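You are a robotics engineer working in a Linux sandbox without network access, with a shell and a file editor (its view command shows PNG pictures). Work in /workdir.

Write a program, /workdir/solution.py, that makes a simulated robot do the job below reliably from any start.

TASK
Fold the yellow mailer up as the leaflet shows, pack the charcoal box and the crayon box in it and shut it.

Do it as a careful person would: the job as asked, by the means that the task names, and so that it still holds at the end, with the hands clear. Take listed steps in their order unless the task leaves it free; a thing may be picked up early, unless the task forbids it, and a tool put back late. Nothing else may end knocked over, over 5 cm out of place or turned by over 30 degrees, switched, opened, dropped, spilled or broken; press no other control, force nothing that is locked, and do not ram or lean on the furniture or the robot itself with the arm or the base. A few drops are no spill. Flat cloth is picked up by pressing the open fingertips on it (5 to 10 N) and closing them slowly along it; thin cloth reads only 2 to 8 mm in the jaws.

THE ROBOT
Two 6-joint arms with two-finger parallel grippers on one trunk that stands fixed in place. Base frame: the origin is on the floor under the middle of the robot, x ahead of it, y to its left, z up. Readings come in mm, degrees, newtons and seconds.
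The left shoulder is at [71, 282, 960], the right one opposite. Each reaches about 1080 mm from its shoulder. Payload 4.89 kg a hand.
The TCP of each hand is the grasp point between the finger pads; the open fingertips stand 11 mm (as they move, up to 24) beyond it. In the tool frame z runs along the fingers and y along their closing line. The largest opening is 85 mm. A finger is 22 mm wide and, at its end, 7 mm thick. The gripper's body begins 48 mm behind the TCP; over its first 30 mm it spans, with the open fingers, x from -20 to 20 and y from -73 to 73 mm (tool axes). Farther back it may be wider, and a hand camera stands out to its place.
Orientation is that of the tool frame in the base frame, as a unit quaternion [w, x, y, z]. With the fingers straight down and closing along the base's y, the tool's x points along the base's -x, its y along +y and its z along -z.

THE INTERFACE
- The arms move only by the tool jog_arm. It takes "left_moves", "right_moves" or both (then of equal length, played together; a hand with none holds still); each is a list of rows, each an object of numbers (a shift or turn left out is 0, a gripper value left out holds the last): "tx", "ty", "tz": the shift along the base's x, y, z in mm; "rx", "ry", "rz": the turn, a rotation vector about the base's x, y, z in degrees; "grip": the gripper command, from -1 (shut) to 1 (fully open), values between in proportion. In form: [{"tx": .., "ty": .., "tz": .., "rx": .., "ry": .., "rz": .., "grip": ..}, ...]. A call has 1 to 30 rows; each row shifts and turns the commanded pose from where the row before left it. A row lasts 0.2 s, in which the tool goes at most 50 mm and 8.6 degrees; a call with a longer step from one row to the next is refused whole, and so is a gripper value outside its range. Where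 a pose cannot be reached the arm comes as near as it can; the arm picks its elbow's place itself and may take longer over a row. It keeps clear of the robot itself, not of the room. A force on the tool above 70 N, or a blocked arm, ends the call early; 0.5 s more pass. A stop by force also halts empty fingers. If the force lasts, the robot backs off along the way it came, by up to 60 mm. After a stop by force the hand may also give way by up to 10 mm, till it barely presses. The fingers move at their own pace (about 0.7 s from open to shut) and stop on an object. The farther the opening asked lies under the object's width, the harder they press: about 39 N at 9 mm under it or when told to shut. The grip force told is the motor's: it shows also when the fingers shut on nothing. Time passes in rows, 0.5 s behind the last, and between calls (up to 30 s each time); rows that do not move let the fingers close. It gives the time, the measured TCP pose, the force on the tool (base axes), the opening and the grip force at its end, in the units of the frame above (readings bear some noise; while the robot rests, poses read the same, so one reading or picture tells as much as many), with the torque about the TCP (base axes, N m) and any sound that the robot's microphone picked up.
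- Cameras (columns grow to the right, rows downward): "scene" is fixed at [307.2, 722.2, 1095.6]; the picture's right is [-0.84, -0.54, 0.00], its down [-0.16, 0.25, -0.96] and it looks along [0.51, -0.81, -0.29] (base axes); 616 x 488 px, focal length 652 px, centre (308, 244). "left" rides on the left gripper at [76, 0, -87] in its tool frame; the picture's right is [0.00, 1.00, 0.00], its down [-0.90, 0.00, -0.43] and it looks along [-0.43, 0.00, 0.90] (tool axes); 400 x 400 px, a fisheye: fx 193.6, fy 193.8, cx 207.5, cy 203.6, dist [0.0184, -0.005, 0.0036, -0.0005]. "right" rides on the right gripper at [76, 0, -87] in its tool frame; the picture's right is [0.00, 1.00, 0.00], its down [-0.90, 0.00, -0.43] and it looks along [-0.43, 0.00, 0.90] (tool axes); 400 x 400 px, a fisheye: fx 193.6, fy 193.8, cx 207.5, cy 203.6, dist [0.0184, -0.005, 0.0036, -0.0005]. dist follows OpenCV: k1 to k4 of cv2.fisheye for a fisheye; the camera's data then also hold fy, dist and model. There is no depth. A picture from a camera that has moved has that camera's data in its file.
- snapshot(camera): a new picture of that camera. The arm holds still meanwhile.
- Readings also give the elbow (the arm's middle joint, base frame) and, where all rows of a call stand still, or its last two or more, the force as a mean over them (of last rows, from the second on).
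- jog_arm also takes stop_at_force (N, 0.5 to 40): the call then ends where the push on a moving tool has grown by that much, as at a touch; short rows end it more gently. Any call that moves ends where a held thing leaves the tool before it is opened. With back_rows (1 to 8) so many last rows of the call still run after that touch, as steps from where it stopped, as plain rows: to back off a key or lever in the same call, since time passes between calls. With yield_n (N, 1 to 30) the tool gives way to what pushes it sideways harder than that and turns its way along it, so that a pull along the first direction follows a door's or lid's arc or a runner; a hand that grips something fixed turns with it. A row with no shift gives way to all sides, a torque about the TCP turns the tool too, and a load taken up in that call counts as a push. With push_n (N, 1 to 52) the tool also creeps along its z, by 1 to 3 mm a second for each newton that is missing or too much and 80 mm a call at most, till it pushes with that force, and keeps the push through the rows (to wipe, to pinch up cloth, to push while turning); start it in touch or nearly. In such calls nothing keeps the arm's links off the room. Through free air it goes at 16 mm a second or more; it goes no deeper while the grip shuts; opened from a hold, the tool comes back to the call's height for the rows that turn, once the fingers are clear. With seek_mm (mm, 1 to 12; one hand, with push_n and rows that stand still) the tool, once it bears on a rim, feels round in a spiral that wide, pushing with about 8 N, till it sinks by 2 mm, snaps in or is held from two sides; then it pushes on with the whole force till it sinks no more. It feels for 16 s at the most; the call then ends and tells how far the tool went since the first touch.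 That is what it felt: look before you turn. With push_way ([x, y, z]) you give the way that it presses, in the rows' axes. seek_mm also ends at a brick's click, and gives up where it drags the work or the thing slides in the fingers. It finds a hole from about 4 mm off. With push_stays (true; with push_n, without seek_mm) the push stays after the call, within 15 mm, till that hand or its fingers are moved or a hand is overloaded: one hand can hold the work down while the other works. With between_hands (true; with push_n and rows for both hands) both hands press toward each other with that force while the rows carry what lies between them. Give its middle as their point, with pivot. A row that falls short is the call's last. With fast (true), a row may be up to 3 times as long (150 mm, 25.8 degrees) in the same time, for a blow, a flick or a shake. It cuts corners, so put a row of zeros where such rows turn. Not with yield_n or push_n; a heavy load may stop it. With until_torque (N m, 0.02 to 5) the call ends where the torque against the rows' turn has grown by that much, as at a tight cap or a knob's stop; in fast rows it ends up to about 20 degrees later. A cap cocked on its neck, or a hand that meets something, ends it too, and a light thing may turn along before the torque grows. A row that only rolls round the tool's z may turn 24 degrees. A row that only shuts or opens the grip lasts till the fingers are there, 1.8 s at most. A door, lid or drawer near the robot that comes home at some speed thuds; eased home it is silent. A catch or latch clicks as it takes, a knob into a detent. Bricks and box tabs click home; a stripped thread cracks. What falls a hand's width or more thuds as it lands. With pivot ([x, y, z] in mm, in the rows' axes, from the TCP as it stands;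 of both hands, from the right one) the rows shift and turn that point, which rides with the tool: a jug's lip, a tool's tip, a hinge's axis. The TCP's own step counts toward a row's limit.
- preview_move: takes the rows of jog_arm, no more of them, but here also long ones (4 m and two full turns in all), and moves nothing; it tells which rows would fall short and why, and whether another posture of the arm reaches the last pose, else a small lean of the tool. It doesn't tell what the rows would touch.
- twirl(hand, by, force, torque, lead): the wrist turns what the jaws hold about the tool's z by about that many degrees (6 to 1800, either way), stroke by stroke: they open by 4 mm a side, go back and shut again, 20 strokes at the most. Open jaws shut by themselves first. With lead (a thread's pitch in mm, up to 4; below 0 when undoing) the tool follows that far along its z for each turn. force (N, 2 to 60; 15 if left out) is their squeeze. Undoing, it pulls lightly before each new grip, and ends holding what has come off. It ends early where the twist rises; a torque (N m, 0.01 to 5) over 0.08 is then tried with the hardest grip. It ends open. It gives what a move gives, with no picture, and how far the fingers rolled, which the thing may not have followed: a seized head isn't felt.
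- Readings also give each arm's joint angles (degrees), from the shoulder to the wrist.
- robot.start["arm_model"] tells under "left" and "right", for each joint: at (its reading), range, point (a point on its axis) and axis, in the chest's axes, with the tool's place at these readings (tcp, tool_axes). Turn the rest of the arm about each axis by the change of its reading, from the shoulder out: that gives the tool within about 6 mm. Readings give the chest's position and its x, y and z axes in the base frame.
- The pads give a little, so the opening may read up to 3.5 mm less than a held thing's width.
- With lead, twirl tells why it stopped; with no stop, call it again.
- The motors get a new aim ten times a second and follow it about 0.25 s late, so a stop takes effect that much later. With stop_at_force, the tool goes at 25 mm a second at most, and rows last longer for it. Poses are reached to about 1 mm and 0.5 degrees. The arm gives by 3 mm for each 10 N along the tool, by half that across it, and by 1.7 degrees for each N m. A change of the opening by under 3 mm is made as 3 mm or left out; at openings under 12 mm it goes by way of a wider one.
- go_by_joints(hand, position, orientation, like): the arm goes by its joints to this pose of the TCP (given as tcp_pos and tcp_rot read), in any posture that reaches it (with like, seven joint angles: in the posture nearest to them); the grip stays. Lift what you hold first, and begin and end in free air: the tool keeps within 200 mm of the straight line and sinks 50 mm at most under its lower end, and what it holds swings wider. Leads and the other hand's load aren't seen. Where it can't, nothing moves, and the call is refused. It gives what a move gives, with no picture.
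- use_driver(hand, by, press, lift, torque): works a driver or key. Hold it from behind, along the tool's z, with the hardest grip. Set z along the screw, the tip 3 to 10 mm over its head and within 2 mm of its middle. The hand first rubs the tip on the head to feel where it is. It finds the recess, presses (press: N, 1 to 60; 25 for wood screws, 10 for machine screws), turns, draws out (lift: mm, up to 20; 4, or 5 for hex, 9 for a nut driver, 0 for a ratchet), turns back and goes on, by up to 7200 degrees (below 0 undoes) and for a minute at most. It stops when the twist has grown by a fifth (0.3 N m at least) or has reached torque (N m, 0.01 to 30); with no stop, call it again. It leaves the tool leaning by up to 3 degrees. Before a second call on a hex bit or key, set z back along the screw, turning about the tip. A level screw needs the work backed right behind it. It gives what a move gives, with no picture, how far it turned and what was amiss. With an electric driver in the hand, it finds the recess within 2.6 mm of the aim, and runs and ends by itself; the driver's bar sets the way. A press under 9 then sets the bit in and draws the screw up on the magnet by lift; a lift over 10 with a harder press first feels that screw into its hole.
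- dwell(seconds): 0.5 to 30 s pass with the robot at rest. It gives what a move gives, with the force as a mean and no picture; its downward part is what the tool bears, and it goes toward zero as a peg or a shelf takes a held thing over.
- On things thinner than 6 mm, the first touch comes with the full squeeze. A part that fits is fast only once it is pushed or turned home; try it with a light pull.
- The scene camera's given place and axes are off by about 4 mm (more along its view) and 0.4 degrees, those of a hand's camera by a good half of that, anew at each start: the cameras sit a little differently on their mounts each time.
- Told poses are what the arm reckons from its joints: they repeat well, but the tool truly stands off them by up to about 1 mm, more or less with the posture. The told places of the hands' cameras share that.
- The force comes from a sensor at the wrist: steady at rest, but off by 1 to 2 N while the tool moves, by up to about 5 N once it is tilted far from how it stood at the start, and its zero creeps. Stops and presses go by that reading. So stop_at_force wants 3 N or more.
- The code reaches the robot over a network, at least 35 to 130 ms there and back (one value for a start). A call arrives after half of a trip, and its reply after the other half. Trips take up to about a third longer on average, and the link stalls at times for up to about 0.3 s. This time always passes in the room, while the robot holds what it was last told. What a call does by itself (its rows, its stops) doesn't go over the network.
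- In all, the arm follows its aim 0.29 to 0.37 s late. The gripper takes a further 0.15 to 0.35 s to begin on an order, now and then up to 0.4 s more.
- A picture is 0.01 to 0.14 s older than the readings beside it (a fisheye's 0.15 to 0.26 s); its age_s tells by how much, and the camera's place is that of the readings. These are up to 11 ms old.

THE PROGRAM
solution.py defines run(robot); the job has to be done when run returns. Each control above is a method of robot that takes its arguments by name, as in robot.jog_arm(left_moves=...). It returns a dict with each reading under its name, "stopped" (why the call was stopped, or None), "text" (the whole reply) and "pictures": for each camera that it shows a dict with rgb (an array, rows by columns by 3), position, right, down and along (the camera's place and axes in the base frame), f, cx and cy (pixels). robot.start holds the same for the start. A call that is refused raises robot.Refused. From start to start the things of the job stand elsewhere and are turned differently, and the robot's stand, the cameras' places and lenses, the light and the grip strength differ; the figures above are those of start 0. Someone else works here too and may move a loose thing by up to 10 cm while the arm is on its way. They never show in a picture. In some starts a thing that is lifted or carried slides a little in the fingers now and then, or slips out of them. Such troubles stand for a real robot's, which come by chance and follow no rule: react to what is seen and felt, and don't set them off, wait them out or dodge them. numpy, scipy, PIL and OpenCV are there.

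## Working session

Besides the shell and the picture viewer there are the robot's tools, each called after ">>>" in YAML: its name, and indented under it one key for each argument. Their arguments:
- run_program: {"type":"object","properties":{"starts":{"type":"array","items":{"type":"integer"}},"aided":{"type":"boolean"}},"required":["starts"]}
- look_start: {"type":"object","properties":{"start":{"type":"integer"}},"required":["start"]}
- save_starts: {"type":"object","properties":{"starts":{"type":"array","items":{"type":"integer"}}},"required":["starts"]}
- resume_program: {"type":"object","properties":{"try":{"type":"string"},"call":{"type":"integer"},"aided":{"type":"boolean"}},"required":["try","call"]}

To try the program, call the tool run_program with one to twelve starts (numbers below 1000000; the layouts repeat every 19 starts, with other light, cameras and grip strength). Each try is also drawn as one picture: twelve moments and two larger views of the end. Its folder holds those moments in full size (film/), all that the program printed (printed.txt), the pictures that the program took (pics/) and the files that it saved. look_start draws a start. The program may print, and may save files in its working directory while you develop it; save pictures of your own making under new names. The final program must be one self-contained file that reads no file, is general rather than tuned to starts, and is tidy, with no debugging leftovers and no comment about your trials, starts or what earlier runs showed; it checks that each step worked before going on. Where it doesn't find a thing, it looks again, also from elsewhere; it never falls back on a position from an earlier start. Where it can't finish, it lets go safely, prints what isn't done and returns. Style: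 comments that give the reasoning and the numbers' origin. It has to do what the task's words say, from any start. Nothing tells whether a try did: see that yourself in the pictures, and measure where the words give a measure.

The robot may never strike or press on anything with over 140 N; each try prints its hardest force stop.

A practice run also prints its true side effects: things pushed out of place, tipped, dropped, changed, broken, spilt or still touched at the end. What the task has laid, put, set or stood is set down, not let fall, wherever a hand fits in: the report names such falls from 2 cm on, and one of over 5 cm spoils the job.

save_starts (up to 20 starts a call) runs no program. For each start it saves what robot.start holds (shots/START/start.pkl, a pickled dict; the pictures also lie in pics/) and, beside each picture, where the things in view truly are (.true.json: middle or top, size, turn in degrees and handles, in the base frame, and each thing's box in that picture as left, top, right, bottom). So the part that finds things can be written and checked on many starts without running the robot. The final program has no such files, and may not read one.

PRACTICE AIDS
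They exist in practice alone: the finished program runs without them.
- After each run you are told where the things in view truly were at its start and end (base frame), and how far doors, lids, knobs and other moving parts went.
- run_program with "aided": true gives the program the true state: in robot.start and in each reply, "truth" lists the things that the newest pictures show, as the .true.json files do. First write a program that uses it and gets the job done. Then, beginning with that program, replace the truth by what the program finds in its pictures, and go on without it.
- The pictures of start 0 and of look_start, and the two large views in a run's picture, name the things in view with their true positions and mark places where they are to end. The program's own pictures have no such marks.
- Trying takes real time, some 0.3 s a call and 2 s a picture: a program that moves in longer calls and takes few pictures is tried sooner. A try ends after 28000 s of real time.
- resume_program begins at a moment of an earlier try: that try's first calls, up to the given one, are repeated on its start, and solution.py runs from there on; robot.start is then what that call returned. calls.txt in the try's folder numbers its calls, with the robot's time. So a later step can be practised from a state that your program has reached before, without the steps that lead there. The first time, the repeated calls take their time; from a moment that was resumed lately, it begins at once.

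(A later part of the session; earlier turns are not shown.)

>>> run_program:
  starts: [0,1,2,3,4,5,6,7,8,9,10,11]
  aided: true

```text
start 0: the program ran to its end; ended at 972 s after 411 calls; force stops 0; side effects: none; picture: runs/048_start0/film.png
truly, at the start (base frame, mm): yellow mailer middle [758.0, -20.0, 741.0], turned 27.0 degrees; charcoal box middle [812.0, 296.0, 748.0], turned -58.0 degrees; yellow mailer inside top [756.0, -17.0, 743.0], turned 27.0 degrees; crayon box middle [900.0, -337.0, 748.0], turned -11.0 degrees; yellow mailer tuck flap middle [647.0, 200.0, 741.0], turned to -0.0 degrees (shut 90.0, open 0.0); yellow mailer right lid wing middle [773.0, 175.0, 741.0], turned to 0.0 degrees (shut 90.0, open 0.0); yellow mailer left inner wall middle [589.0, -105.0, 741.0], turned to 0.0 degrees (shut 90.0, open 0.0); yellow mailer lid middle [682.0, 129.0, 741.0], turned to -0.0 degrees (shut 90.0, open 0.0); yellow mailer left wall top middle [619.0, -90.0, 741.0], turned to -0.0 degrees (shut 90.0, open 0.0); yellow mailer left front ear middle [696.0, -145.0, 741.0], turned to -0.0 degrees (shut 90.0, open 0.0); yellow mailer left outer wall middle [649.0, -75.0, 741.0], turned to -0.0 degrees (shut 90.0, open 0.0); yellow mailer left lid wing middle [591.0, 84.0, 741.0], turned to 0.0 degrees (shut 90.0, open 0.0); yellow mailer right back ear middle [820.0, 104.0, 741.0], turned to 0.0 degrees (shut 90.0, open 0.0); yellow mailer back wall middle [720.0, 55.0, 741.0], turned to -0.0 degrees (shut 90.0, open 0.0); yellow mailer left back ear middle [621.0, 4.0, 741.0], turned to 0.0 degrees (shut 90.0, open 0.0); yellow mailer front wall middle [795.0, -96.0, 741.0], turned to 0.0 degrees (shut 90.0, open 0.0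)
truly, at the end (base frame, mm): yellow mailer middle [660.0, -1.0, 741.0], turned -89.0 degrees; yellow mailer right wall top middle [661.0, -88.0, 803.0], turned to 80.5 degrees (shut 90.0, open 0.0); yellow mailer left wall top middle [658.0, 87.0, 803.0], turned to 84.8 degrees (shut 90.0, open 0.0); yellow mailer right outer wall middle [661.0, -92.0, 772.0], turned to 89.6 degrees (shut 90.0, open 0.0); yellow mailer left outer wall middle [658.0, 90.0, 772.0], turned to 89.6 degrees (shut 90.0, open 0.0); yellow mailer right inner wall middle [661.0, -85.0, 774.0], turned to 98.8 degrees (shut 90.0, open 0.0); yellow mailer left inner wall middle [658.0, 83.0, 773.0], turned to 94.5 degrees (shut 90.0, open 0.0); yellow mailer left lid wing middle [659.0, 76.0, 778.0], turned to 97.4 degrees (shut 90.0, open 0.0); yellow mailer lid middle [660.0, -1.0, 800.0], turned to 91.3 degrees (shut 90.0, open 0.0); yellow mailer front wall middle [605.0, -2.0, 772.0], turned to 89.2 degrees (shut 90.0, open 0.0)
truly, parts that move: yellow mailer tuck flap turns from 90 (shut) to 0 (open) degrees: -0 at the start, -0 to 110.5 on the way, 88.2 at the end; yellow mailer right lid wing turns from 90 (shut) to 0 (open) degrees: 0 at the start, -19.5 to 167.7 on the way, 97.3 at the end; yellow mailer left inner wall turns from 90 (shut) to 0 (open) degrees: 0 at the start, 0 to 111.4 on the way, 94.5 at the end; yellow mailer lid turns from 90 (shut) to 0 (open) degrees: -0 at the start, -24.7 to 91.3 on the way, 91.3 at the end; yellow mailer left wall top turns from 90 (shut) to 0 (open) degrees: -0 at the start, -0.7 to 86.1 on the way, 84.8 at the end; yellow mailer left front ear turns from 90 (shut) to 0 (open) degrees: -0 at the start, -6.9 to 154.5 on the way, 89.5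 at the end; yellow mailer left outer wall turns from 90 (shut) to 0 (open) degrees: -0 at the start, -0 to 92.5 on the way, 89.6 at the end; yellow mailer left lid wing turns from 90 (shut) to 0 (open) degrees: 0 at the start, 0 to 167.6 on the way, 97.4 at the end
STAGED lid80
The mailer is folded, packed and shut.
calls 411 real 1708s step 15 again {15: 2}

start 1: the program ran to its end; ended at 953 s after 385 calls; force stops 0; side effects: none; picture: runs/048_start1/film.png
truly, at the start (base frame, mm): yellow mailer middle [630.0, 72.0, 741.0], turned -80.0 degrees; charcoal box middle [792.0, 329.0, 748.0], turned 64.0 degrees; yellow mailer inside top [634.0, 73.0, 743.0], turned -80.0 degrees; crayon box middle [685.0, -235.0, 748.0], turned 79.0 degrees; yellow mailer right inner wall middle [662.0, -114.0, 741.0], turned to 0.0 degrees (shut 90.0, open 0.0); yellow mailer right wall top middle [657.0, -81.0, 741.0], turned to 0.0 degrees (shut 90.0, open 0.0); yellow mailer right outer wall middle [651.0, -48.0, 741.0], turned to -0.0 degrees (shut 90.0, open 0.0); yellow mailer right front ear middle [567.0, -52.0, 741.0], turned to -0.0 degrees (shut 90.0, open 0.0); yellow mailer right back ear middle [731.0, -24.0, 741.0], turned to 0.0 degrees (shut 90.0, open 0.0); yellow mailer left inner wall middle [599.0, 258.0, 741.0], turned to 0.0 degrees (shut 90.0, open 0.0); yellow mailer right lid wing middle [813.0, 0.0, 741.0], turned to 0.0 degrees (shut 90.0, open 0.0); yellow mailer left wall top middle [604.0, 225.0, 741.0], turned to 0.0 degrees (shut 90.0, open 0.0); yellow mailer front wall middle [548.0, 58.0, 741.0], turned to 0.0 degrees (shut 90.0, open 0.0); yellow mailer back wall middle [714.0, 86.0, 741.0], turned to -0.0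 degrees (shut 90.0, open 0.0); yellow mailer left outer wall middle [610.0, 192.0, 741.0], turned to -0.0 degrees (shut 90.0, open 0.0); yellow mailer left front ear middle [530.0, 167.0, 741.0], turned to -0.0 degrees (shut 90.0, open 0.0)
truly, at the end (base frame, mm): yellow mailer middle [655.0, 6.0, 741.0], turned -89.0 degrees; yellow mailer right wall top middle [657.0, -82.0, 803.0], turned to 80.9 degrees (shut 90.0, open 0.0); yellow mailer left wall top middle [653.0, 94.0, 803.0], turned to 80.2 degrees (shut 90.0, open 0.0); yellow mailer right outer wall middle [657.0, -85.0, 772.0], turned to 89.6 degrees (shut 90.0, open 0.0); yellow mailer left outer wall middle [653.0, 97.0, 772.0], turned to 89.6 degrees (shut 90.0, open 0.0); yellow mailer right inner wall middle [657.0, -78.0, 774.0], turned to 98.3 degrees (shut 90.0, open 0.0); yellow mailer left inner wall middle [653.0, 90.0, 774.0], turned to 99.0 degrees (shut 90.0, open 0.0); yellow mailer left lid wing middle [654.0, 83.0, 778.0], turned to 97.2 degrees (shut 90.0, open 0.0); yellow mailer lid middle [655.0, 6.0, 800.0], turned to 91.3 degrees (shut 90.0, open 0.0); yellow mailer tuck flap middle [604.0, 5.0, 771.0], turned to 88.3 degrees (shut 90.0, open 0.0); yellow mailer front wall middle [601.0, 5.0, 772.0], turned to 89.2 degrees (shut 90.0, open 0.0)
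truly, parts that move: yellow mailer right inner wall turns from 90 (shut) to 0 (open) degrees: 0 at the start, 0 to 107.3 on the way, 98.3 at the end; yellow mailer right wall top turns from 90 (shut) to 0 (open) degrees: 0 at the start, -0.8 to 99 on the way, 80.9 at the end; yellow mailer right outer wall turns from 90 (shut) to 0 (open) degrees: -0 at the start, -0 to 90.4 on the way, 89.6 at the end; yellow mailer right front ear turns from 90 (shut) to 0 (open) degrees: -0 at the start, -11 to 151.4 on the way, 89.5 at the end; yellow mailer right back ear turns from 90 (shut) to 0 (open) degrees: 0 at the start, -10.3 to 150.9 on the way, 89.5 at the end; yellow mailer left inner wall turns from 90 (shut) to 0 (open) degrees: 0 at the start, 0 to 109 on the way, 99 at the end; yellow mailer right lid wing turns from 90 (shut) to 0 (open) degrees: 0 at the start, -18.8 to 169.6 on the way, 98.5 at the end; yellow mailer left wall top turns from 90 (shut) to 0 (open) degrees: 0 at the start, -0.7 to 84.2 on the way, 80.2 at the end
STAGED lid95
The mailer is folded, packed and shut.
calls 385 real 1560s step 15 again {15: 2}

start 2: the program ran to its end; ended at 802 s after 360 calls; force stops 0; side effects: none; picture: runs/048_start2/film.png
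truly, at the start (base frame, mm): yellow mailer middle [717.0, -40.0, 741.0], turned -128.0 degrees; charcoal box middle [861.0, 270.0, 748.0], turned -97.0 degrees; yellow mailer inside top [720.0, -42.0, 743.0], turned -128.0 degrees; crayon box middle [693.0, -296.0, 748.0], turned -172.0 degrees; yellow mailer right inner wall middle [600.0, -188.0, 741.0], turned to 0.0 degrees (shut 90.0, open 0.0); yellow mailer right lid wing middle [786.0, -224.0, 741.0], turned to 0.0 degrees (shut 90.0, open 0.0); yellow mailer left front ear middle [720.0, 99.0, 741.0], turned to -0.0 degrees (shut 90.0, open 0.0); yellow mailer right back ear middle [714.0, -179.0, 741.0], turned to 0.0 degrees (shut 90.0, open 0.0); yellow mailer right wall top middle [621.0, -162.0, 741.0], turned to 0.0 degrees (shut 90.0, open 0.0); yellow mailer front wall middle [651.0, 12.0, 741.0], turned to 0.0 degrees (shut 90.0, open 0.0); yellow mailer right outer wall middle [642.0, -136.0, 741.0], turned to -0.0 degrees (shut 90.0, open 0.0); yellow mailer left outer wall middle [792.0, 56.0, 741.0], turned to -0.0 degrees (shut 90.0, open 0.0); yellow mailer left wall top middle [813.0, 82.0, 741.0], turned to 0.0 degrees (shut 90.0, open 0.0); yellow mailer left inner wall middle [834.0, 108.0, 741.0], turned to 0.0 degrees (shut 90.0, open 0.0); yellow mailer right front ear middle [583.0, -76.0, 741.0], turned to -0.0 degrees (shut 90.0, open 0.0); yellow mailer lid middle [849.0, -144.0, 741.0], turned to -0.0 degrees (shut 90.0, open 0.0)
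truly, at the end (base frame, mm): yellow mailer middle [654.0, -2.0, 741.0], turned -90.0 degrees; charcoal box middle [684.0, 455.0, 748.0], turned 179.0 degrees; yellow mailer inside top [658.0, -2.0, 743.0], turned -90.0 degrees; crayon box middle [658.0, -2.0, 751.0], turned 179.0 degrees; yellow mailer right lid wing middle [708.0, -104.0, 855.0], turned to 3.4 degrees (shut 90.0, open 0.0); yellow mailer left lid wing middle [710.0, 100.0, 855.0], turned to 0.1 degrees (shut 90.0, open 0.0); yellow mailer tuck flap middle [711.0, -2.0, 934.0], turned to 0.1 degrees (shut 90.0, open 0.0); yellow mailer right wall top middle [653.0, -89.0, 803.0], turned to 80.3 degrees (shut 90.0, open 0.0); yellow mailer left wall top middle [654.0, 86.0, 803.0], turned to 83.4 degrees (shut 90.0, open 0.0); yellow mailer lid middle [709.0, -2.0, 855.0], turned to -0.3 degrees (shut 90.0, open 0.0); yellow mailer right outer wall middle [653.0, -93.0, 772.0], turned to 89.6 degrees (shut 90.0, open 0.0); yellow mailer left back ear middle [684.0, 86.0, 771.0], turned to 89.5 degrees (shut 90.0, open 0.0); yellow mailer left outer wall middle [654.0, 89.0, 772.0], turned to 89.6 degrees (shut 90.0, open 0.0); yellow mailer right inner wall middle [653.0, -85.0, 774.0], turned to 98.9 degrees (shut 90.0, open 0.0); yellow mailer left inner wall middle [654.0, 82.0, 773.0], turned to 95.8 degrees (shut 90.0, open 0.0); yellow mailer right front ear middle [623.0, -89.0, 771.0], turned to 89.5 degrees (shut 90.0, open 0.0)
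truly, parts that move: yellow mailer right inner wall turns from 90 (shut) to 0 (open) degrees: 0 at the start, 0 to 109.3 on the way, 98.9 at the end; yellow mailer right lid wing turns from 90 (shut) to 0 (open) degrees: 0 at the start, -19.5 to 50 on the way, 3.4 at the end; yellow mailer left front ear turns from 90 (shut) to 0 (open) degrees: -0 at the start, -7 to 155.4 on the way, 89.5 at the end; yellow mailer right back ear turns from 90 (shut) to 0 (open) degrees: 0 at the start, -10.5 to 149.8 on the way, 89.5 at the end; yellow mailer right wall top turns from 90 (shut) to 0 (open) degrees: 0 at the start, -0.9 to 98.9 on the way, 80.3 at the end; yellow mailer front wall turns from 90 (shut) to 0 (open) degrees: 0 at the start, 0 to 138.2 on the way, 89.4 at the end; yellow mailer right outer wall turns from 90 (shut) to 0 (open) degrees: -0 at the start, -0 to 90.4 on the way, 89.6 at the end; yellow mailer left outer wall turns from 90 (shut) to 0 (open) degrees: -0 at the start, -0 to 92.2 on the way, 89.6 at the end
STAGED lidabort0
While trying to pack the charcoal box: the left hand fell 116 mm short
While trying to pack the charcoal box: the left hand fell 118 mm short
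While trying to pack the charcoal box: the left hand fell 116 mm short
While trying to pack the charcoal box: the left hand fell 117 mm short
Stopped, as could not pack the charcoal box. Not done: pack the charcoal box, fold in the left wing, fold in the right wing, shut the lid
calls 360 real 1192s step 12 again {12: 4}

start 3: the program ran to its end; ended at 968 s after 404 calls; force stops 0; side effects: none; picture: runs/048_start3/film.png
truly, at the start (base frame, mm): yellow mailer middle [711.0, 14.0, 741.0], turned -26.0 degrees; charcoal box middle [639.0, 381.0, 748.0], turned -98.0 degrees; yellow mailer inside top [712.0, 17.0, 743.0], turned -26.0 degrees; crayon box middle [620.0, -418.0, 748.0], turned 72.0 degrees; yellow mailer left lid wing middle [691.0, 209.0, 741.0], turned to 0.0 degrees (shut 90.0, open 0.0); yellow mailer tuck flap middle [817.0, 236.0, 741.0], turned to -0.0 degrees (shut 90.0, open 0.0); yellow mailer lid middle [783.0, 165.0, 741.0], turned to -0.0 degrees (shut 90.0, open 0.0); yellow mailer left back ear middle [646.0, 137.0, 741.0], turned to 0.0 degrees (shut 90.0, open 0.0); yellow mailer right front ear middle [775.0, -109.0, 741.0], turned to -0.0 degrees (shut 90.0, open 0.0); yellow mailer front wall middle [674.0, -62.0, 741.0], turned to 0.0 degrees (shut 90.0, open 0.0); yellow mailer back wall middle [747.0, 90.0, 741.0], turned to -0.0 degrees (shut 90.0, open 0.0); yellow mailer left front ear middle [574.0, -13.0, 741.0], turned to -0.0 degrees (shut 90.0, open 0.0); yellow mailer right lid wing middle [875.0, 121.0, 741.0], turned to 0.0 degrees (shut 90.0, open 0.0); yellow mailer right outer wall middle [820.0, -39.0, 741.0], turned to -0.0 degrees (shut 90.0, open 0.0); yellow mailer left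 wall top middle [571.0, 81.0, 741.0], turned to -0.0 degrees (shut 90.0, open 0.0); yellow mailer left outer wall middle [601.0, 66.0, 741.0], turned to -0.0 degrees (shut 90.0, open 0.0)
truly, at the end (base frame, mm): yellow mailer left wall top middle [655.0, 91.0, 803.0], turned to 81.3 degrees (shut 90.0, open 0.0); yellow mailer right wall top middle [660.0, -85.0, 803.0], turned to 81.6 degrees (shut 90.0, open 0.0); yellow mailer left outer wall middle [655.0, 94.0, 772.0], turned to 89.6 degrees (shut 90.0, open 0.0); yellow mailer right outer wall middle [660.0, -88.0, 772.0], turned to 89.6 degrees (shut 90.0, open 0.0); yellow mailer left inner wall middle [656.0, 87.0, 774.0], turned to 98.0 degrees (shut 90.0, open 0.0); yellow mailer right inner wall middle [660.0, -81.0, 774.0], turned to 97.7 degrees (shut 90.0, open 0.0); yellow mailer left lid wing middle [657.0, 79.0, 778.0], turned to 97.8 degrees (shut 90.0, open 0.0); yellow mailer right lid wing middle [661.0, -73.0, 778.0], turned to 98.1 degrees (shut 90.0, open 0.0); yellow mailer lid middle [658.0, 3.0, 800.0], turned to 91.4 degrees (shut 90.0, open 0.0); yellow mailer front wall middle [603.0, 1.0, 772.0], turned to 89.2 degrees (shut 90.0, open 0.0); leaflet middle [1063.0, -42.0, 873.0], turned -93.0 degrees
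truly, parts that move: yellow mailer left lid wing turns from 90 (shut) to 0 (open) degrees: 0 at the start, 0 to 168.3 on the way, 97.8 at the end; yellow mailer tuck flap turns from 90 (shut) to 0 (open) degrees: -0 at the start, -0 to 116 on the way, 88.2 at the end; yellow mailer lid turns from 90 (shut) to 0 (open) degrees: -0 at the start, -22.1 to 91.4 on the way, 91.4 at the end; yellow mailer left back ear turns from 90 (shut) to 0 (open) degrees: 0 at the start, -0.8 to 155.2 on the way, 89.5 at the end; yellow mailer right front ear turns from 90 (shut) to 0 (open) degrees: -0 at the start, -10.2 to 148.6 on the way, 89.5 at the end; yellow mailer front wall turns from 90 (shut) to 0 (open) degrees: 0 at the start, 0 to 139.8 on the way, 89.2 at the end; yellow mailer back wall turns from 90 (shut) to 0 (open) degrees: -0 at the start, -0 to 140.7 on the way, 91.1 at the end; yellow mailer left front ear turns from 90 (shut) to 0 (open) degrees: -0 at the start, -10.2 to 153.2 on the way, 89.5 at the end
STAGED lidabort48
While trying to shut the lid: the tuck flap's edge is caught on the pad
The mailer is folded, packed and shut.
calls 404 real 1589s step 15 again {15: 2}

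start 4: the program ran to its end; ended at 874 s after 385 calls; force stops 0; side effects: none; picture: runs/048_start4/film.png
truly, at the start (base frame, mm): yellow mailer middle [650.0, -6.0, 741.0], turned -79.0 degrees; charcoal box middle [714.0, 335.0, 748.0], turned -7.0 degrees; yellow mailer inside top [654.0, -5.0, 743.0], turned -79.0 degrees; crayon box middle [582.0, -315.0, 748.0], turned -47.0 degrees; yellow mailer right front ear middle [590.0, -131.0, 741.0], turned to -0.0 degrees (shut 90.0, open 0.0); yellow mailer right wall top middle [681.0, -158.0, 741.0], turned to 0.0 degrees (shut 90.0, open 0.0); yellow mailer right outer wall middle [674.0, -125.0, 741.0], turned to -0.0 degrees (shut 90.0, open 0.0); yellow mailer right inner wall middle [687.0, -191.0, 741.0], turned to 0.0 degrees (shut 90.0, open 0.0); yellow mailer front wall middle [568.0, -22.0, 741.0], turned to 0.0 degrees (shut 90.0, open 0.0); yellow mailer left inner wall middle [613.0, 179.0, 741.0], turned to 0.0 degrees (shut 90.0, open 0.0); yellow mailer left wall top middle [620.0, 147.0, 741.0], turned to 0.0 degrees (shut 90.0, open 0.0); yellow mailer left outer wall middle [627.0, 114.0, 741.0], turned to -0.0 degrees (shut 90.0, open 0.0); yellow mailer left front ear middle [547.0, 87.0, 741.0], turned to -0.0 degrees (shut 90.0, open 0.0); yellow mailer right back ear middle [753.0, -98.0, 741.0], turned to 0.0 degrees (shut 90.0, open 0.0); yellow mailer left back ear middle [710.0, 120.0, 741.0], turned to 0.0 degrees (shut 90.0, open 0.0); yellow mailer back wall middle [733.0, 11.0, 741.0], turned to -0.0 degrees (shut 90.0, open 0.0)
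truly, at the end (base frame, mm): yellow mailer left wall top middle [654.0, 87.0, 803.0], turned to 80.7 degrees (shut 90.0, open 0.0); yellow mailer right wall top middle [664.0, -88.0, 803.0], turned to 80.5 degrees (shut 90.0, open 0.0); yellow mailer left outer wall middle [654.0, 90.0, 772.0], turned to 89.6 degrees (shut 90.0, open 0.0); yellow mailer right outer wall middle [664.0, -91.0, 772.0], turned to 89.6 degrees (shut 90.0, open 0.0); yellow mailer left inner wall middle [654.0, 83.0, 774.0], turned to 98.5 degrees (shut 90.0, open 0.0); yellow mailer left lid wing middle [655.0, 76.0, 778.0], turned to 96.8 degrees (shut 90.0, open 0.0); yellow mailer right inner wall middle [664.0, -84.0, 774.0], turned to 98.8 degrees (shut 90.0, open 0.0); yellow mailer right lid wing middle [664.0, -77.0, 778.0], turned to 98.0 degrees (shut 90.0, open 0.0); yellow mailer lid middle [659.0, 0.0, 800.0], turned to 91.3 degrees (shut 90.0, open 0.0); yellow mailer front wall middle [605.0, -4.0, 772.0], turned to 89.2 degrees (shut 90.0, open 0.0); leaflet middle [1073.0, 81.0, 873.0], turned -86.0 degrees
truly, parts that move: yellow mailer right front ear turns from 90 (shut) to 0 (open) degrees: -0 at the start, -8.6 to 148.1 on the way, 89.5 at the end; yellow mailer right wall top turns from 90 (shut) to 0 (open) degrees: 0 at the start, -1 to 99.1 on the way, 80.5 at the end; yellow mailer right outer wall turns from 90 (shut) to 0 (open) degrees: -0 at the start, -0 to 90.4 on the way, 89.6 at the end; yellow mailer right inner wall turns from 90 (shut) to 0 (open) degrees: 0 at the start, 0 to 110.3 on the way, 98.8 at the end; yellow mailer front wall turns from 90 (shut) to 0 (open) degrees: 0 at the start, 0 to 139 on the way, 89.2 at the end; yellow mailer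 left inner wall turns from 90 (shut) to 0 (open) degrees: 0 at the start, 0 to 110.7 on the way, 98.5 at the end; yellow mailer left wall top turns from 90 (shut) to 0 (open) degrees: 0 at the start, -0.1 to 81.8 on the way, 80.7 at the end; yellow mailer left outer wall turns from 90 (shut) to 0 (open) degrees: -0 at the start, -0 to 92.2 on the way, 89.6 at the end
STAGED lidabort66
While trying to shut the lid: staged
The mailer is folded, packed and shut.
calls 385 real 1443s step 15 again {15: 2}

start 5: the program ran to its end; ended at 859 s after 393 calls; force stops 0; side effects: crayon box was let fall 5 cm into its place; picture: runs/048_start5/film.png
truly, at the start (base frame, mm): yellow mailer middle [698.0, 84.0, 741.0], turned 121.0 degrees; charcoal box middle [834.0, 260.0, 748.0], turned -156.0 degrees; yellow mailer inside top [694.0, 82.0, 743.0], turned 121.0 degrees; crayon box middle [720.0, -353.0, 748.0], turned 138.0 degrees; yellow mailer right inner wall middle [599.0, 245.0, 741.0], turned to 0.0 degrees (shut 90.0, open 0.0); yellow mailer right wall top middle [617.0, 216.0, 741.0], turned to 0.0 degrees (shut 90.0, open 0.0); yellow mailer right outer wall middle [634.0, 187.0, 741.0], turned to -0.0 degrees (shut 90.0, open 0.0); yellow mailer right front ear middle [711.0, 222.0, 741.0], turned to -0.0 degrees (shut 90.0, open 0.0); yellow mailer left lid wing middle [608.0, -91.0, 741.0], turned to 0.0 degrees (shut 90.0, open 0.0); yellow mailer tuck flap middle [487.0, -45.0, 741.0], turned to -0.0 degrees (shut 90.0, open 0.0); yellow mailer right back ear middle [569.0, 135.0, 741.0], turned to 0.0 degrees (shut 90.0, open 0.0); yellow mailer lid middle [555.0, -4.0, 741.0], turned to -0.0 degrees (shut 90.0, open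 0.0); yellow mailer left back ear middle [685.0, -55.0, 741.0], turned to 0.0 degrees (shut 90.0, open 0.0); yellow mailer front wall middle [769.0, 128.0, 741.0], turned to 0.0 degrees (shut 90.0, open 0.0); yellow mailer right lid wing middle [501.0, 83.0, 741.0], turned to 0.0 degrees (shut 90.0, open 0.0); yellow mailer back wall middle [625.0, 39.0, 741.0], turned to -0.0 degrees (shut 90.0, open 0.0)
truly, at the end (base frame, mm): yellow mailer middle [665.0, 2.0, 741.0], turned -91.0 degrees; charcoal box middle [687.0, 381.0, 748.0], turned 180.0 degrees; crayon box middle [655.0, 1.0, 751.0], turned 179.0 degrees; yellow mailer right wall top middle [663.0, -86.0, 803.0], turned to 81.3 degrees (shut 90.0, open 0.0); yellow mailer left wall top middle [667.0, 90.0, 803.0], turned to 80.4 degrees (shut 90.0, open 0.0); yellow mailer right lid wing middle [660.0, -75.0, 790.0], turned to 96.2 degrees (shut 90.0, open 0.0); yellow mailer right outer wall middle [663.0, -89.0, 772.0], turned to 89.6 degrees (shut 90.0, open 0.0); yellow mailer left lid wing middle [663.0, 79.0, 790.0], turned to 96.1 degrees (shut 90.0, open 0.0); yellow mailer left outer wall middle [667.0, 93.0, 772.0], turned to 89.6 degrees (shut 90.0, open 0.0); yellow mailer lid middle [666.0, 2.0, 812.0], turned to 78.5 degrees (shut 90.0, open 0.0); yellow mailer tuck flap middle [614.0, 3.0, 794.0], turned to 99.1 degrees (shut 90.0, open 0.0); yellow mailer front wall middle [610.0, 3.0, 772.0], turned to 89.3 degrees (shut 90.0, open 0.0); leaflet middle [1064.0, -8.0, 873.0], turned -88.0 degrees
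truly, parts that move: yellow mailer right inner wall turns from 90 (shut) to 0 (open) degrees: 0 at the start, 0 to 109.3 on the way, 98 at the end; yellow mailer right wall top turns from 90 (shut) to 0 (open) degrees: 0 at the start, -0.7 to 99.1 on the way, 81.3 at the end; yellow mailer right outer wall turns from 90 (shut) to 0 (open) degrees: -0 at the start, -0 to 90.4 on the way, 89.6 at the end; yellow mailer right front ear turns from 90 (shut) to 0 (open) degrees: -0 at the start, -11.2 to 149.9 on the way, 89.5 at the end; yellow mailer left lid wing turns from 90 (shut) to 0 (open) degrees: 0 at the start, -0.4 to 166.7 on the way, 96.1 at the end; yellow mailer tuck flap turns from 90 (shut) to 0 (open) degrees: -0 at the start, -0 to 137 on the way, 99.1 at the end; yellow mailer right back ear turns from 90 (shut) to 0 (open) degrees: 0 at the start, -10.2 to 150.3 on the way, 89.5 at the end; yellow mailer lid turns from 90 (shut) to 0 (open) degrees: -0 at the start, -19.3 to 91.5 on the way, 78.5 at the end
STAGED crayon_front
While trying to pack the crayon box: staged
While trying to pack the charcoal box: the charcoal box does not go in
The mailer is folded, packed and shut.
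calls 393 real 1485s step 15 again {}

start 6: the program ran to its end; ended at 830 s after 364 calls; force stops 0; side effects: kit crayons was dropped, not set down; crayon box was let fall 5 cm into its place; picture: runs/048_start6/film.png
truly, at the start (base frame, mm): yellow mailer middle [707.0, 52.0, 741.0], turned -61.0 degrees; charcoal box middle [688.0, 355.0, 748.0], turned -108.0 degrees; yellow mailer inside top [710.0, 54.0, 743.0], turned -61.0 degrees; crayon box middle [789.0, -286.0, 748.0], turned 171.0 degrees; yellow mailer right front ear middle [689.0, -86.0, 741.0], turned to -0.0 degrees (shut 90.0, open 0.0); yellow mailer front wall middle [633.0, 11.0, 741.0], turned to 0.0 degrees (shut 90.0, open 0.0); yellow mailer right outer wall middle [766.0, -54.0, 741.0], turned to -0.0 degrees (shut 90.0, open 0.0); yellow mailer right wall top middle [783.0, -83.0, 741.0], turned to 0.0 degrees (shut 90.0, open 0.0); yellow mailer right inner wall middle [799.0, -112.0, 741.0], turned to 0.0 degrees (shut 90.0, open 0.0); yellow mailer left front ear middle [580.0, 108.0, 741.0], turned to -0.0 degrees (shut 90.0, open 0.0); yellow mailer left inner wall middle [614.0, 216.0, 741.0], turned to 0.0 degrees (shut 90.0, open 0.0); yellow mailer right back ear middle [834.0, -4.0, 741.0], turned to 0.0 degrees (shut 90.0, open 0.0); yellow mailer left wall top middle [630.0, 187.0, 741.0], turned to 0.0 degrees (shut 90.0, open 0.0); yellow mailer left outer wall middle [647.0, 158.0, 741.0], turned to -0.0 degrees (shut 90.0, open 0.0); yellow mailer back wall middle [780.0, 94.0, 741.0], turned to -0.0 degrees (shut 90.0, open 0.0); yellow mailer left back ear middle [724.0, 190.0, 741.0], turned to 0.0 degrees (shut 90.0, open 0.0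)
truly, at the end (base frame, mm): yellow mailer right wall top middle [663.0, -87.0, 803.0], turned to 80.7 degrees (shut 90.0, open 0.0); yellow mailer left wall top middle [660.0, 88.0, 802.0], turned to 92.9 degrees (shut 90.0, open 0.0); yellow mailer right outer wall middle [663.0, -90.0, 772.0], turned to 89.6 degrees (shut 90.0, open 0.0); yellow mailer left outer wall middle [660.0, 92.0, 772.0], turned to 89.6 degrees (shut 90.0, open 0.0); yellow mailer right inner wall middle [663.0, -83.0, 774.0], turned to 98.5 degrees (shut 90.0, open 0.0); yellow mailer left inner wall middle [660.0, 85.0, 772.0], turned to 86.4 degrees (shut 90.0, open 0.0); yellow mailer left lid wing middle [661.0, 77.0, 778.0], turned to 97.2 degrees (shut 90.0, open 0.0); yellow mailer lid middle [662.0, 1.0, 800.0], turned to 91.3 degrees (shut 90.0, open 0.0); yellow mailer front wall middle [607.0, 0.0, 772.0], turned to 89.2 degrees (shut 90.0, open 0.0)
truly, parts that move: yellow mailer right front ear turns from 90 (shut) to 0 (open) degrees: -0 at the start, -8 to 150.3 on the way, 89.5 at the end; yellow mailer front wall turns from 90 (shut) to 0 (open) degrees: 0 at the start, 0 to 138.7 on the way, 89.2 at the end; yellow mailer right outer wall turns from 90 (shut) to 0 (open) degrees: -0 at the start, -0 to 90.4 on the way, 89.6 at the end; yellow mailer right wall top turns from 90 (shut) to 0 (open) degrees: 0 at the start, -1 to 98.9 on the way, 80.7 at the end; yellow mailer right inner wall turns from 90 (shut) to 0 (open) degrees: 0 at the start, 0 to 110.5 on the way, 98.5 at the end; yellow mailer left front ear turns from 90 (shut) to 0 (open) degrees: -0 at the start, -8 to 155.1 on the way, 89.5 at the end; yellow mailer left inner wall turns from 90 (shut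) to 0 (open) degrees: 0 at the start, 0 to 111.7 on the way, 86.4 at the end; yellow mailer right back ear turns from 90 (shut) to 0 (open) degrees: 0 at the start, -10.6 to 153.6 on the way, 89.5 at the end
STAGED crayon_berth
While trying to pack the crayon box: staged
The mailer is folded, packed and shut.
calls 364 real 1364s step 15 again {}

start 7: the program ran to its end; ended at 1109 s after 489 calls; force stops 0; side effects: none; picture: runs/048_start7/film.png
truly, at the start (base frame, mm): yellow mailer middle [631.0, 43.0, 741.0], turned -92.0 degrees; charcoal box middle [793.0, 324.0, 748.0], turned -100.0 degrees; yellow mailer inside top [635.0, 43.0, 743.0], turned -92.0 degrees; crayon box middle [793.0, -208.0, 748.0], turned 114.0 degrees; yellow mailer right inner wall middle [626.0, -146.0, 741.0], turned to 0.0 degrees (shut 90.0, open 0.0); yellow mailer right front ear middle [545.0, -66.0, 741.0], turned to -0.0 degrees (shut 90.0, open 0.0); yellow mailer right wall top middle [627.0, -113.0, 741.0], turned to 0.0 degrees (shut 90.0, open 0.0); yellow mailer right outer wall middle [628.0, -79.0, 741.0], turned to -0.0 degrees (shut 90.0, open 0.0); yellow mailer left inner wall middle [636.0, 231.0, 741.0], turned to 0.0 degrees (shut 90.0, open 0.0); yellow mailer right back ear middle [711.0, -71.0, 741.0], turned to 0.0 degrees (shut 90.0, open 0.0); yellow mailer left wall top middle [635.0, 198.0, 741.0], turned to 0.0 degrees (shut 90.0, open 0.0); yellow mailer front wall middle [547.0, 45.0, 741.0], turned to 0.0 degrees (shut 90.0, open 0.0); yellow mailer left outer wall middle [634.0, 164.0, 741.0], turned to -0.0 degrees (shut 90.0, open 0.0); yellow mailer left back ear middle [717.0, 152.0, 741.0], turned to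 0.0 degrees (shut 90.0, open 0.0); yellow mailer back wall middle [716.0, 41.0, 741.0], turned to -0.0 degrees (shut 90.0, open 0.0); yellow mailer left lid wing middle [801.0, 140.0, 741.0], turned to 0.0 degrees (shut 90.0, open 0.0)
truly, at the end (base frame, mm): yellow mailer middle [696.0, 44.0, 741.0], turned -103.0 degrees; charcoal box middle [684.0, 48.0, 768.0], turned 77.0 degrees; yellow mailer inside top [700.0, 43.0, 743.0], turned -103.0 degrees; crayon box middle [700.0, 44.0, 751.0], turned 167.0 degrees; yellow mailer right lid wing middle [708.0, -38.0, 855.0], turned to 95.5 degrees (shut 90.0, open 0.0); yellow mailer left lid wing middle [743.0, 111.0, 855.0], turned to 98.8 degrees (shut 90.0, open 0.0); yellow mailer right wall top middle [676.0, -41.0, 803.0], turned to 86.5 degrees (shut 90.0, open 0.0); yellow mailer left wall top middle [716.0, 129.0, 803.0], turned to 81.5 degrees (shut 90.0, open 0.0); yellow mailer tuck flap middle [724.0, 37.0, 921.0], turned to 59.6 degrees (shut 90.0, open 0.0); yellow mailer right outer wall middle [675.0, -45.0, 772.0], turned to 89.6 degrees (shut 90.0, open 0.0); yellow mailer left outer wall middle [716.0, 133.0, 772.0], turned to 89.6 degrees (shut 90.0, open 0.0); yellow mailer right inner wall middle [677.0, -38.0, 773.0], turned to 92.8 degrees (shut 90.0, open 0.0); yellow mailer left inner wall middle [715.0, 126.0, 774.0], turned to 97.7 degrees (shut 90.0, open 0.0); yellow mailer lid middle [747.0, 32.0, 855.0], turned to -0.4 degrees (shut 90.0, open 0.0); yellow mailer front wall middle [643.0, 56.0, 772.0], turned to 89.6 degrees (shut 90.0, open 0.0); yellow mailer back wall middle [748.0, 32.0, 772.0], turned to 90.7 degrees (shut 90.0, open 0.0)
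truly, parts that move: yellow mailer right inner wall turns from 90 (shut) to 0 (open) degrees: 0 at the start, 0 to 109.9 on the way, 92.8 at the end; yellow mailer right front ear turns from 90 (shut) to 0 (open) degrees: -0 at the start, -12.4 to 151.8 on the way, 89.5 at the end; yellow mailer right wall top turns from 90 (shut) to 0 (open) degrees: 0 at the start, -0.6 to 98.9 on the way, 86.5 at the end; yellow mailer right outer wall turns from 90 (shut) to 0 (open) degrees: -0 at the start, -0 to 90.4 on the way, 89.6 at the end; yellow mailer left inner wall turns from 90 (shut) to 0 (open) degrees: 0 at the start, 0 to 110.8 on the way, 97.7 at the end; yellow mailer right back ear turns from 90 (shut) to 0 (open) degrees: 0 at the start, -10.8 to 152.7 on the way, 89.5 at the end; yellow mailer left wall top turns from 90 (shut) to 0 (open) degrees: 0 at the start, -0.6 to 84.6 on the way, 81.5 at the end; yellow mailer front wall turns from 90 (shut) to 0 (open) degrees: 0 at the start, 0 to 140.8 on the way, 89.6 at the end
STAGED crayon_wall
While trying to pack the crayon box: staged
While trying to pack the crayon box: the crayon box does not go in
While trying to shut the lid: the left hand fell 58 mm short
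While trying to shut the lid: the left hand fell 60 mm short
While trying to shut the lid: the left hand fell 60 mm short
While trying to shut the lid: the left hand fell 59 mm short
Stopped, as could not shut the lid. Not done: shut the lid
calls 489 real 1738s step 15 again {11: 3, 15: 4}

start 8: the program ran to its end; ended at 832 s after 368 calls; force stops 0; side effects: kit charcoal was dropped, not set down; charcoal box was let fall 6 cm into its place; picture: runs/048_start8/film.png
truly, at the start (base frame, mm): yellow mailer middle [677.0, 42.0, 741.0], turned -151.0 degrees; charcoal box middle [763.0, 326.0, 748.0], turned 3.0 degrees; yellow mailer inside top [679.0, 38.0, 743.0], turned -151.0 degrees; crayon box middle [736.0, -369.0, 748.0], turned -155.0 degrees; yellow mailer left front ear middle [735.0, 168.0, 741.0], turned to -0.0 degrees (shut 90.0, open 0.0); yellow mailer right lid wing middle [668.0, -154.0, 741.0], turned to 0.0 degrees (shut 90.0, open 0.0); yellow mailer front wall middle [637.0, 116.0, 741.0], turned to 0.0 degrees (shut 90.0, open 0.0); yellow mailer right back ear middle [619.0, -85.0, 741.0], turned to 0.0 degrees (shut 90.0, open 0.0); yellow mailer left wall top middle [814.0, 116.0, 741.0], turned to 0.0 degrees (shut 90.0, open 0.0); yellow mailer left outer wall middle [784.0, 100.0, 741.0], turned to -0.0 degrees (shut 90.0, open 0.0); yellow mailer left inner wall middle [843.0, 132.0, 741.0], turned to 0.0 degrees (shut 90.0, open 0.0); yellow mailer lid middle [757.0, -106.0, 741.0], turned to -0.0 degrees (shut 90.0, open 0.0); yellow mailer tuck flap middle [795.0, -175.0, 741.0], turned to -0.0 degrees (shut 90.0, open 0.0); yellow mailer right wall top middle [541.0, -33.0, 741.0], turned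 to -0.0 degrees (shut 90.0, open 0.0); yellow mailer right inner wall middle [511.0, -48.0, 741.0], turned to -0.0 degrees (shut 90.0, open 0.0); yellow mailer back wall middle [717.0, -33.0, 741.0], turned to -0.0 degrees (shut 90.0, open 0.0)
truly, at the end (base frame, mm): yellow mailer right wall top middle [658.0, -87.0, 803.0], turned to 79.9 degrees (shut 90.0, open 0.0); yellow mailer left wall top middle [655.0, 89.0, 803.0], turned to 80.1 degrees (shut 90.0, open 0.0); yellow mailer right outer wall middle [658.0, -90.0, 772.0], turned to 89.6 degrees (shut 90.0, open 0.0); yellow mailer left outer wall middle [655.0, 92.0, 772.0], turned to 89.6 degrees (shut 90.0, open 0.0); yellow mailer right inner wall middle [658.0, -83.0, 774.0], turned to 99.3 degrees (shut 90.0, open 0.0); yellow mailer right lid wing middle [658.0, -76.0, 778.0], turned to 96.7 degrees (shut 90.0, open 0.0); yellow mailer left inner wall middle [655.0, 85.0, 774.0], turned to 99.1 degrees (shut 90.0, open 0.0); yellow mailer lid middle [656.0, 1.0, 800.0], turned to 91.3 degrees (shut 90.0, open 0.0); yellow mailer front wall middle [602.0, 0.0, 772.0], turned to 89.2 degrees (shut 90.0, open 0.0); leaflet middle [1044.0, 136.0, 873.0], turned -93.0 degrees
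truly, parts that move: yellow mailer left front ear turns from 90 (shut) to 0 (open) degrees: -0 at the start, -6.1 to 152.2 on the way, 89.5 at the end; yellow mailer right lid wing turns from 90 (shut) to 0 (open) degrees: 0 at the start, -18.8 to 167 on the way, 96.7 at the end; yellow mailer front wall turns from 90 (shut) to 0 (open) degrees: 0 at the start, 0 to 137.8 on the way, 89.2 at the end; yellow mailer right back ear turns from 90 (shut) to 0 (open) degrees: 0 at the start, -10.6 to 153.6 on the way, 89.5 at the end; yellow mailer left wall top turns from 90 (shut) to 0 (open) degrees: 0 at the start, -1.2 to 82.6 on the way, 80.1 at the end; yellow mailer left outer wall turns from 90 (shut) to 0 (open) degrees: -0 at the start, -0 to 92.3 on the way, 89.6 at the end; yellow mailer left inner wall turns from 90 (shut) to 0 (open) degrees: 0 at the start, 0 to 110.8 on the way, 99.1 at the end; yellow mailer lid turns from 90 (shut) to 0 (open) degrees: -0 at the start, -20.3 to 91.3 on the way, 91.3 at the end
STAGED char_front
While trying to pack the charcoal box: staged
The mailer is folded, packed and shut.
calls 368 real 1375s step 15 again {}

start 9: the program ran to its end; ended at 895 s after 392 calls; force stops 0; side effects: none; picture: runs/048_start9/film.png
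truly, at the start (base frame, mm): yellow mailer middle [691.0, 82.0, 741.0], turned -127.0 degrees; charcoal box middle [671.0, 371.0, 748.0], turned -43.0 degrees; yellow mailer inside top [694.0, 79.0, 743.0], turned -127.0 degrees; crayon box middle [781.0, -293.0, 748.0], turned 105.0 degrees; yellow mailer right inner wall middle [578.0, -69.0, 741.0], turned to 0.0 degrees (shut 90.0, open 0.0); yellow mailer right wall top middle [598.0, -43.0, 741.0], turned to 0.0 degrees (shut 90.0, open 0.0); yellow mailer left front ear middle [691.0, 221.0, 741.0], turned to -0.0 degrees (shut 90.0, open 0.0); yellow mailer front wall middle [624.0, 132.0, 741.0], turned to 0.0 degrees (shut 90.0, open 0.0); yellow mailer right outer wall middle [618.0, -16.0, 741.0], turned to -0.0 degrees (shut 90.0, open 0.0); yellow mailer right back ear middle [691.0, -57.0, 741.0], turned to 0.0 degrees (shut 90.0, open 0.0); yellow mailer right front ear middle [558.0, 43.0, 741.0], turned to -0.0 degrees (shut 90.0, open 0.0); yellow mailer left outer wall middle [764.0, 179.0, 741.0], turned to -0.0 degrees (shut 90.0, open 0.0); yellow mailer left wall top middle [784.0, 206.0, 741.0], turned to 0.0 degrees (shut 90.0, open 0.0); yellow mailer left inner wall middle [804.0, 233.0, 741.0], turned to 0.0 degrees (shut 90.0, open 0.0); yellow mailer right lid wing middle [764.0, -100.0, 741.0], turned to 0.0 degrees (shut 90.0, open 0.0); yellow mailer back wall middle [759.0, 31.0, 741.0], turned to -0.0 degrees (shut 90.0, open 0.0)
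truly, at the end (base frame, mm): yellow mailer right wall top middle [653.0, -87.0, 803.0], turned to 80.7 degrees (shut 90.0, open 0.0); yellow mailer left wall top middle [657.0, 88.0, 803.0], turned to 82.2 degrees (shut 90.0, open 0.0); yellow mailer right outer wall middle [653.0, -91.0, 772.0], turned to 89.6 degrees (shut 90.0, open 0.0); yellow mailer left outer wall middle [657.0, 91.0, 772.0], turned to 89.6 degrees (shut 90.0, open 0.0); yellow mailer right inner wall middle [653.0, -83.0, 774.0], turned to 98.5 degrees (shut 90.0, open 0.0); yellow mailer left inner wall middle [657.0, 84.0, 773.0], turned to 97.0 degrees (shut 90.0, open 0.0); yellow mailer left lid wing middle [658.0, 77.0, 778.0], turned to 97.8 degrees (shut 90.0, open 0.0); yellow mailer lid middle [655.0, 0.0, 800.0], turned to 91.3 degrees (shut 90.0, open 0.0); yellow mailer front wall middle [600.0, 2.0, 772.0], turned to 89.2 degrees (shut 90.0, open 0.0); leaflet middle [1062.0, 16.0, 873.0], turned -85.0 degrees
truly, parts that move: yellow mailer right inner wall turns from 90 (shut) to 0 (open) degrees: 0 at the start, 0 to 99.8 on the way, 98.5 at the end; yellow mailer right wall top turns from 90 (shut) to 0 (open) degrees: 0 at the start, -0.9 to 98.9 on the way, 80.7 at the end; yellow mailer left front ear turns from 90 (shut) to 0 (open) degrees: -0 at the start, -11.1 to 152.5 on the way, 89.5 at the end; yellow mailer front wall turns from 90 (shut) to 0 (open) degrees: 0 at the start, 0 to 140.2 on the way, 89.2 at the end; yellow mailer right outer wall turns from 90 (shut) to 0 (open) degrees: -0 at the start, -0 to 90.4 on the way, 89.6 at the end; yellow mailer right back ear turns from 90 (shut) to 0 (open) degrees: 0 at the start, -10.9 to 151.8 on the way,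 89.5 at the end; yellow mailer right front ear turns from 90 (shut) to 0 (open) degrees: -0 at the start, -11.1 to 148.5 on the way, 89.5 at the end; yellow mailer left outer wall turns from 90 (shut) to 0 (open) degrees: -0 at the start, -0 to 91.8 on the way, 89.6 at the end
STAGED char_out
While trying to pack the charcoal box: staged
The mailer is folded, packed and shut.
calls 392 real 1436s step 15 again {12: 2}

start 10: the program ran to its end; ended at 847 s after 372 calls; force stops 0; side effects: kit charcoal on the floor; picture: runs/048_start10/film.png
truly, at the start (base frame, mm): yellow mailer middle [772.0, -80.0, 741.0], turned -11.0 degrees; charcoal box middle [688.0, 325.0, 748.0], turned 42.0 degrees; yellow mailer inside top [773.0, -76.0, 743.0], turned -11.0 degrees; crayon box middle [755.0, -303.0, 748.0], turned 160.0 degrees; yellow mailer left lid wing middle [705.0, 105.0, 741.0], turned to 0.0 degrees (shut 90.0, open 0.0); yellow mailer tuck flap middle [821.0, 162.0, 741.0], turned to -0.0 degrees (shut 90.0, open 0.0); yellow mailer left front ear middle [647.0, -139.0, 741.0], turned to -0.0 degrees (shut 90.0, open 0.0); yellow mailer front wall middle [755.0, -162.0, 741.0], turned to 0.0 degrees (shut 90.0, open 0.0); yellow mailer lid middle [805.0, 84.0, 741.0], turned to -0.0 degrees (shut 90.0, open 0.0); yellow mailer left back ear middle [679.0, 24.0, 741.0], turned to 0.0 degrees (shut 90.0, open 0.0); yellow mailer right front ear middle [865.0, -183.0, 741.0], turned to -0.0 degrees (shut 90.0, open 0.0); yellow mailer left outer wall middle [653.0, -56.0, 741.0], turned to -0.0 degrees (shut 90.0, open 0.0); yellow mailer left wall top middle [620.0, -49.0, 741.0], turned to 0.0 degrees (shut 90.0, open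 0.0); yellow mailer back wall middle [789.0, 3.0, 741.0], turned to -0.0 degrees (shut 90.0, open 0.0); yellow mailer left inner wall middle [587.0, -43.0, 741.0], turned to 0.0 degrees (shut 90.0, open 0.0); yellow mailer right lid wing middle [905.0, 64.0, 741.0], turned to 0.0 degrees (shut 90.0, open 0.0)
truly, at the end (base frame, mm): charcoal box middle [509.0, -107.0, 8.0], turned -110.0 degrees; yellow mailer right wall top middle [662.0, -89.0, 803.0], turned to 80.2 degrees (shut 90.0, open 0.0); yellow mailer left wall top middle [647.0, 86.0, 803.0], turned to 81.6 degrees (shut 90.0, open 0.0); yellow mailer right outer wall middle [662.0, -92.0, 772.0], turned to 89.6 degrees (shut 90.0, open 0.0); yellow mailer left outer wall middle [647.0, 89.0, 772.0], turned to 89.6 degrees (shut 90.0, open 0.0); yellow mailer right inner wall middle [662.0, -85.0, 774.0], turned to 99.0 degrees (shut 90.0, open 0.0); yellow mailer right lid wing middle [662.0, -79.0, 778.0], turned to 94.6 degrees (shut 90.0, open 0.0); yellow mailer left inner wall middle [647.0, 82.0, 774.0], turned to 97.7 degrees (shut 90.0, open 0.0); yellow mailer left lid wing middle [649.0, 76.0, 778.0], turned to 94.7 degrees (shut 90.0, open 0.0); yellow mailer lid middle [655.0, -1.0, 800.0], turned to 91.4 degrees (shut 90.0, open 0.0); yellow mailer front wall middle [600.0, -6.0, 772.0], turned to 89.3 degrees (shut 90.0, open 0.0)
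truly, parts that move: yellow mailer left lid wing turns from 90 (shut) to 0 (open) degrees: 0 at the start, 0 to 166.9 on the way, 94.7 at the end; yellow mailer tuck flap turns from 90 (shut) to 0 (open) degrees: -0 at the start, -0 to 123.5 on the way, 88.2 at the end; yellow mailer left front ear turns from 90 (shut) to 0 (open) degrees: -0 at the start, -8.1 to 153.4 on the way, 89.5 at the end; yellow mailer front wall turns from 90 (shut) to 0 (open) degrees: 0 at the start, 0 to 138.8 on the way, 89.3 at the end; yellow mailer lid turns from 90 (shut) to 0 (open) degrees: -0 at the start, -22.3 to 91.4 on the way, 91.4 at the end; yellow mailer left back ear turns from 90 (shut) to 0 (open) degrees: 0 at the start, -0.8 to 154.9 on the way, 89.5 at the end; yellow mailer right front ear turns from 90 (shut) to 0 (open) degrees: -0 at the start, -8.1 to 148.5 on the way, 89.5 at the end; yellow mailer left outer wall turns from 90 (shut) to 0 (open) degrees: -0 at the start, -0 to 91.5 on the way, 89.6 at the end
STAGED char_wall
While trying to pack the charcoal box: staged
The mailer is folded, packed and shut.
calls 372 real 1422s step 15 again {}

start 11: the program ran to its end; ended at 879 s after 376 calls; force stops 0; side effects: none; picture: runs/048_start11/film.png
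truly, at the start (base frame, mm): yellow mailer middle [665.0, -51.0, 741.0], turned -70.0 degrees; charcoal box middle [684.0, 391.0, 748.0], turned 33.0 degrees; yellow mailer inside top [669.0, -49.0, 743.0], turned -70.0 degrees; crayon box middle [652.0, -408.0, 748.0], turned 57.0 degrees; yellow mailer right front ear middle [626.0, -184.0, 741.0], turned to -0.0 degrees (shut 90.0, open 0.0); yellow mailer left inner wall middle [600.0, 126.0, 741.0], turned to 0.0 degrees (shut 90.0, open 0.0); yellow mailer left back ear middle [705.0, 83.0, 741.0], turned to 0.0 degrees (shut 90.0, open 0.0); yellow mailer left lid wing middle [787.0, 103.0, 741.0], turned to 0.0 degrees (shut 90.0, open 0.0); yellow mailer left wall top middle [611.0, 95.0, 741.0], turned to 0.0 degrees (shut 90.0, open 0.0); yellow mailer front wall middle [587.0, -80.0, 741.0], turned to 0.0 degrees (shut 90.0, open 0.0); yellow mailer left outer wall middle [623.0, 63.0, 741.0], turned to -0.0 degrees (shut 90.0, open 0.0); yellow mailer right outer wall middle [708.0, -164.0, 741.0], turned to -0.0 degrees (shut 90.0, open 0.0); yellow mailer right wall top middle [720.0, -196.0, 741.0], turned to 0.0 degrees (shut 90.0, open 0.0); yellow mailer right inner wall middle [731.0, -227.0, 741.0], turned to 0.0 degrees (shut 90.0, open 0.0); yellow mailer lid middle [822.0, 8.0, 741.0], turned to -0.0 degrees (shut 90.0, open 0.0); yellow mailer back wall middle [745.0, -21.0, 741.0], turned to -0.0 degrees (shut 90.0, open 0.0)
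truly, at the end (base frame, mm): yellow mailer right wall top middle [694.0, -45.0, 803.0], turned to 80.6 degrees (shut 90.0, open 0.0); yellow mailer left wall top middle [683.0, 130.0, 803.0], turned to 82.8 degrees (shut 90.0, open 0.0); yellow mailer right outer wall middle [695.0, -48.0, 772.0], turned to 89.6 degrees (shut 90.0, open 0.0); yellow mailer left outer wall middle [682.0, 133.0, 772.0], turned to 89.6 degrees (shut 90.0, open 0.0); yellow mailer right inner wall middle [694.0, -41.0, 774.0], turned to 98.7 degrees (shut 90.0, open 0.0); yellow mailer left inner wall middle [683.0, 126.0, 773.0], turned to 96.4 degrees (shut 90.0, open 0.0); yellow mailer left lid wing middle [684.0, 119.0, 778.0], turned to 96.9 degrees (shut 90.0, open 0.0); yellow mailer lid middle [689.0, 43.0, 800.0], turned to 91.3 degrees (shut 90.0, open 0.0); yellow mailer front wall middle [634.0, 39.0, 772.0], turned to 89.2 degrees (shut 90.0, open 0.0); leaflet middle [1061.0, -12.0, 873.0], turned -100.0 degrees
truly, parts that move: yellow mailer right front ear turns from 90 (shut) to 0 (open) degrees: -0 at the start, -7.9 to 149.7 on the way, 89.5 at the end; yellow mailer left inner wall turns from 90 (shut) to 0 (open) degrees: 0 at the start, 0 to 109.7 on the way, 96.4 at the end; yellow mailer left back ear turns from 90 (shut) to 0 (open) degrees: 0 at the start, -0.8 to 154.7 on the way, 89.5 at the end; yellow mailer left lid wing turns from 90 (shut) to 0 (open) degrees: 0 at the start, 0 to 166.9 on the way, 96.9 at the end; yellow mailer left wall top turns from 90 (shut) to 0 (open) degrees: 0 at the start, -0.7 to 83.7 on the way, 82.8 at the end; yellow mailer front wall turns from 90 (shut) to 0 (open) degrees: 0 at the start, 0 to 138.7 on the way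, 89.2 at the end; yellow mailer left outer wall turns from 90 (shut) to 0 (open) degrees: -0 at the start, -0 to 91.8 on the way, 89.6 at the end; yellow mailer right outer wall turns from 90 (shut) to 0 (open) degrees: -0 at the start, -0 to 90.4 on the way, 89.6 at the end
STAGED shove
The mailer is folded, packed and shut.
calls 376 real 1416s step 15 again {}
```

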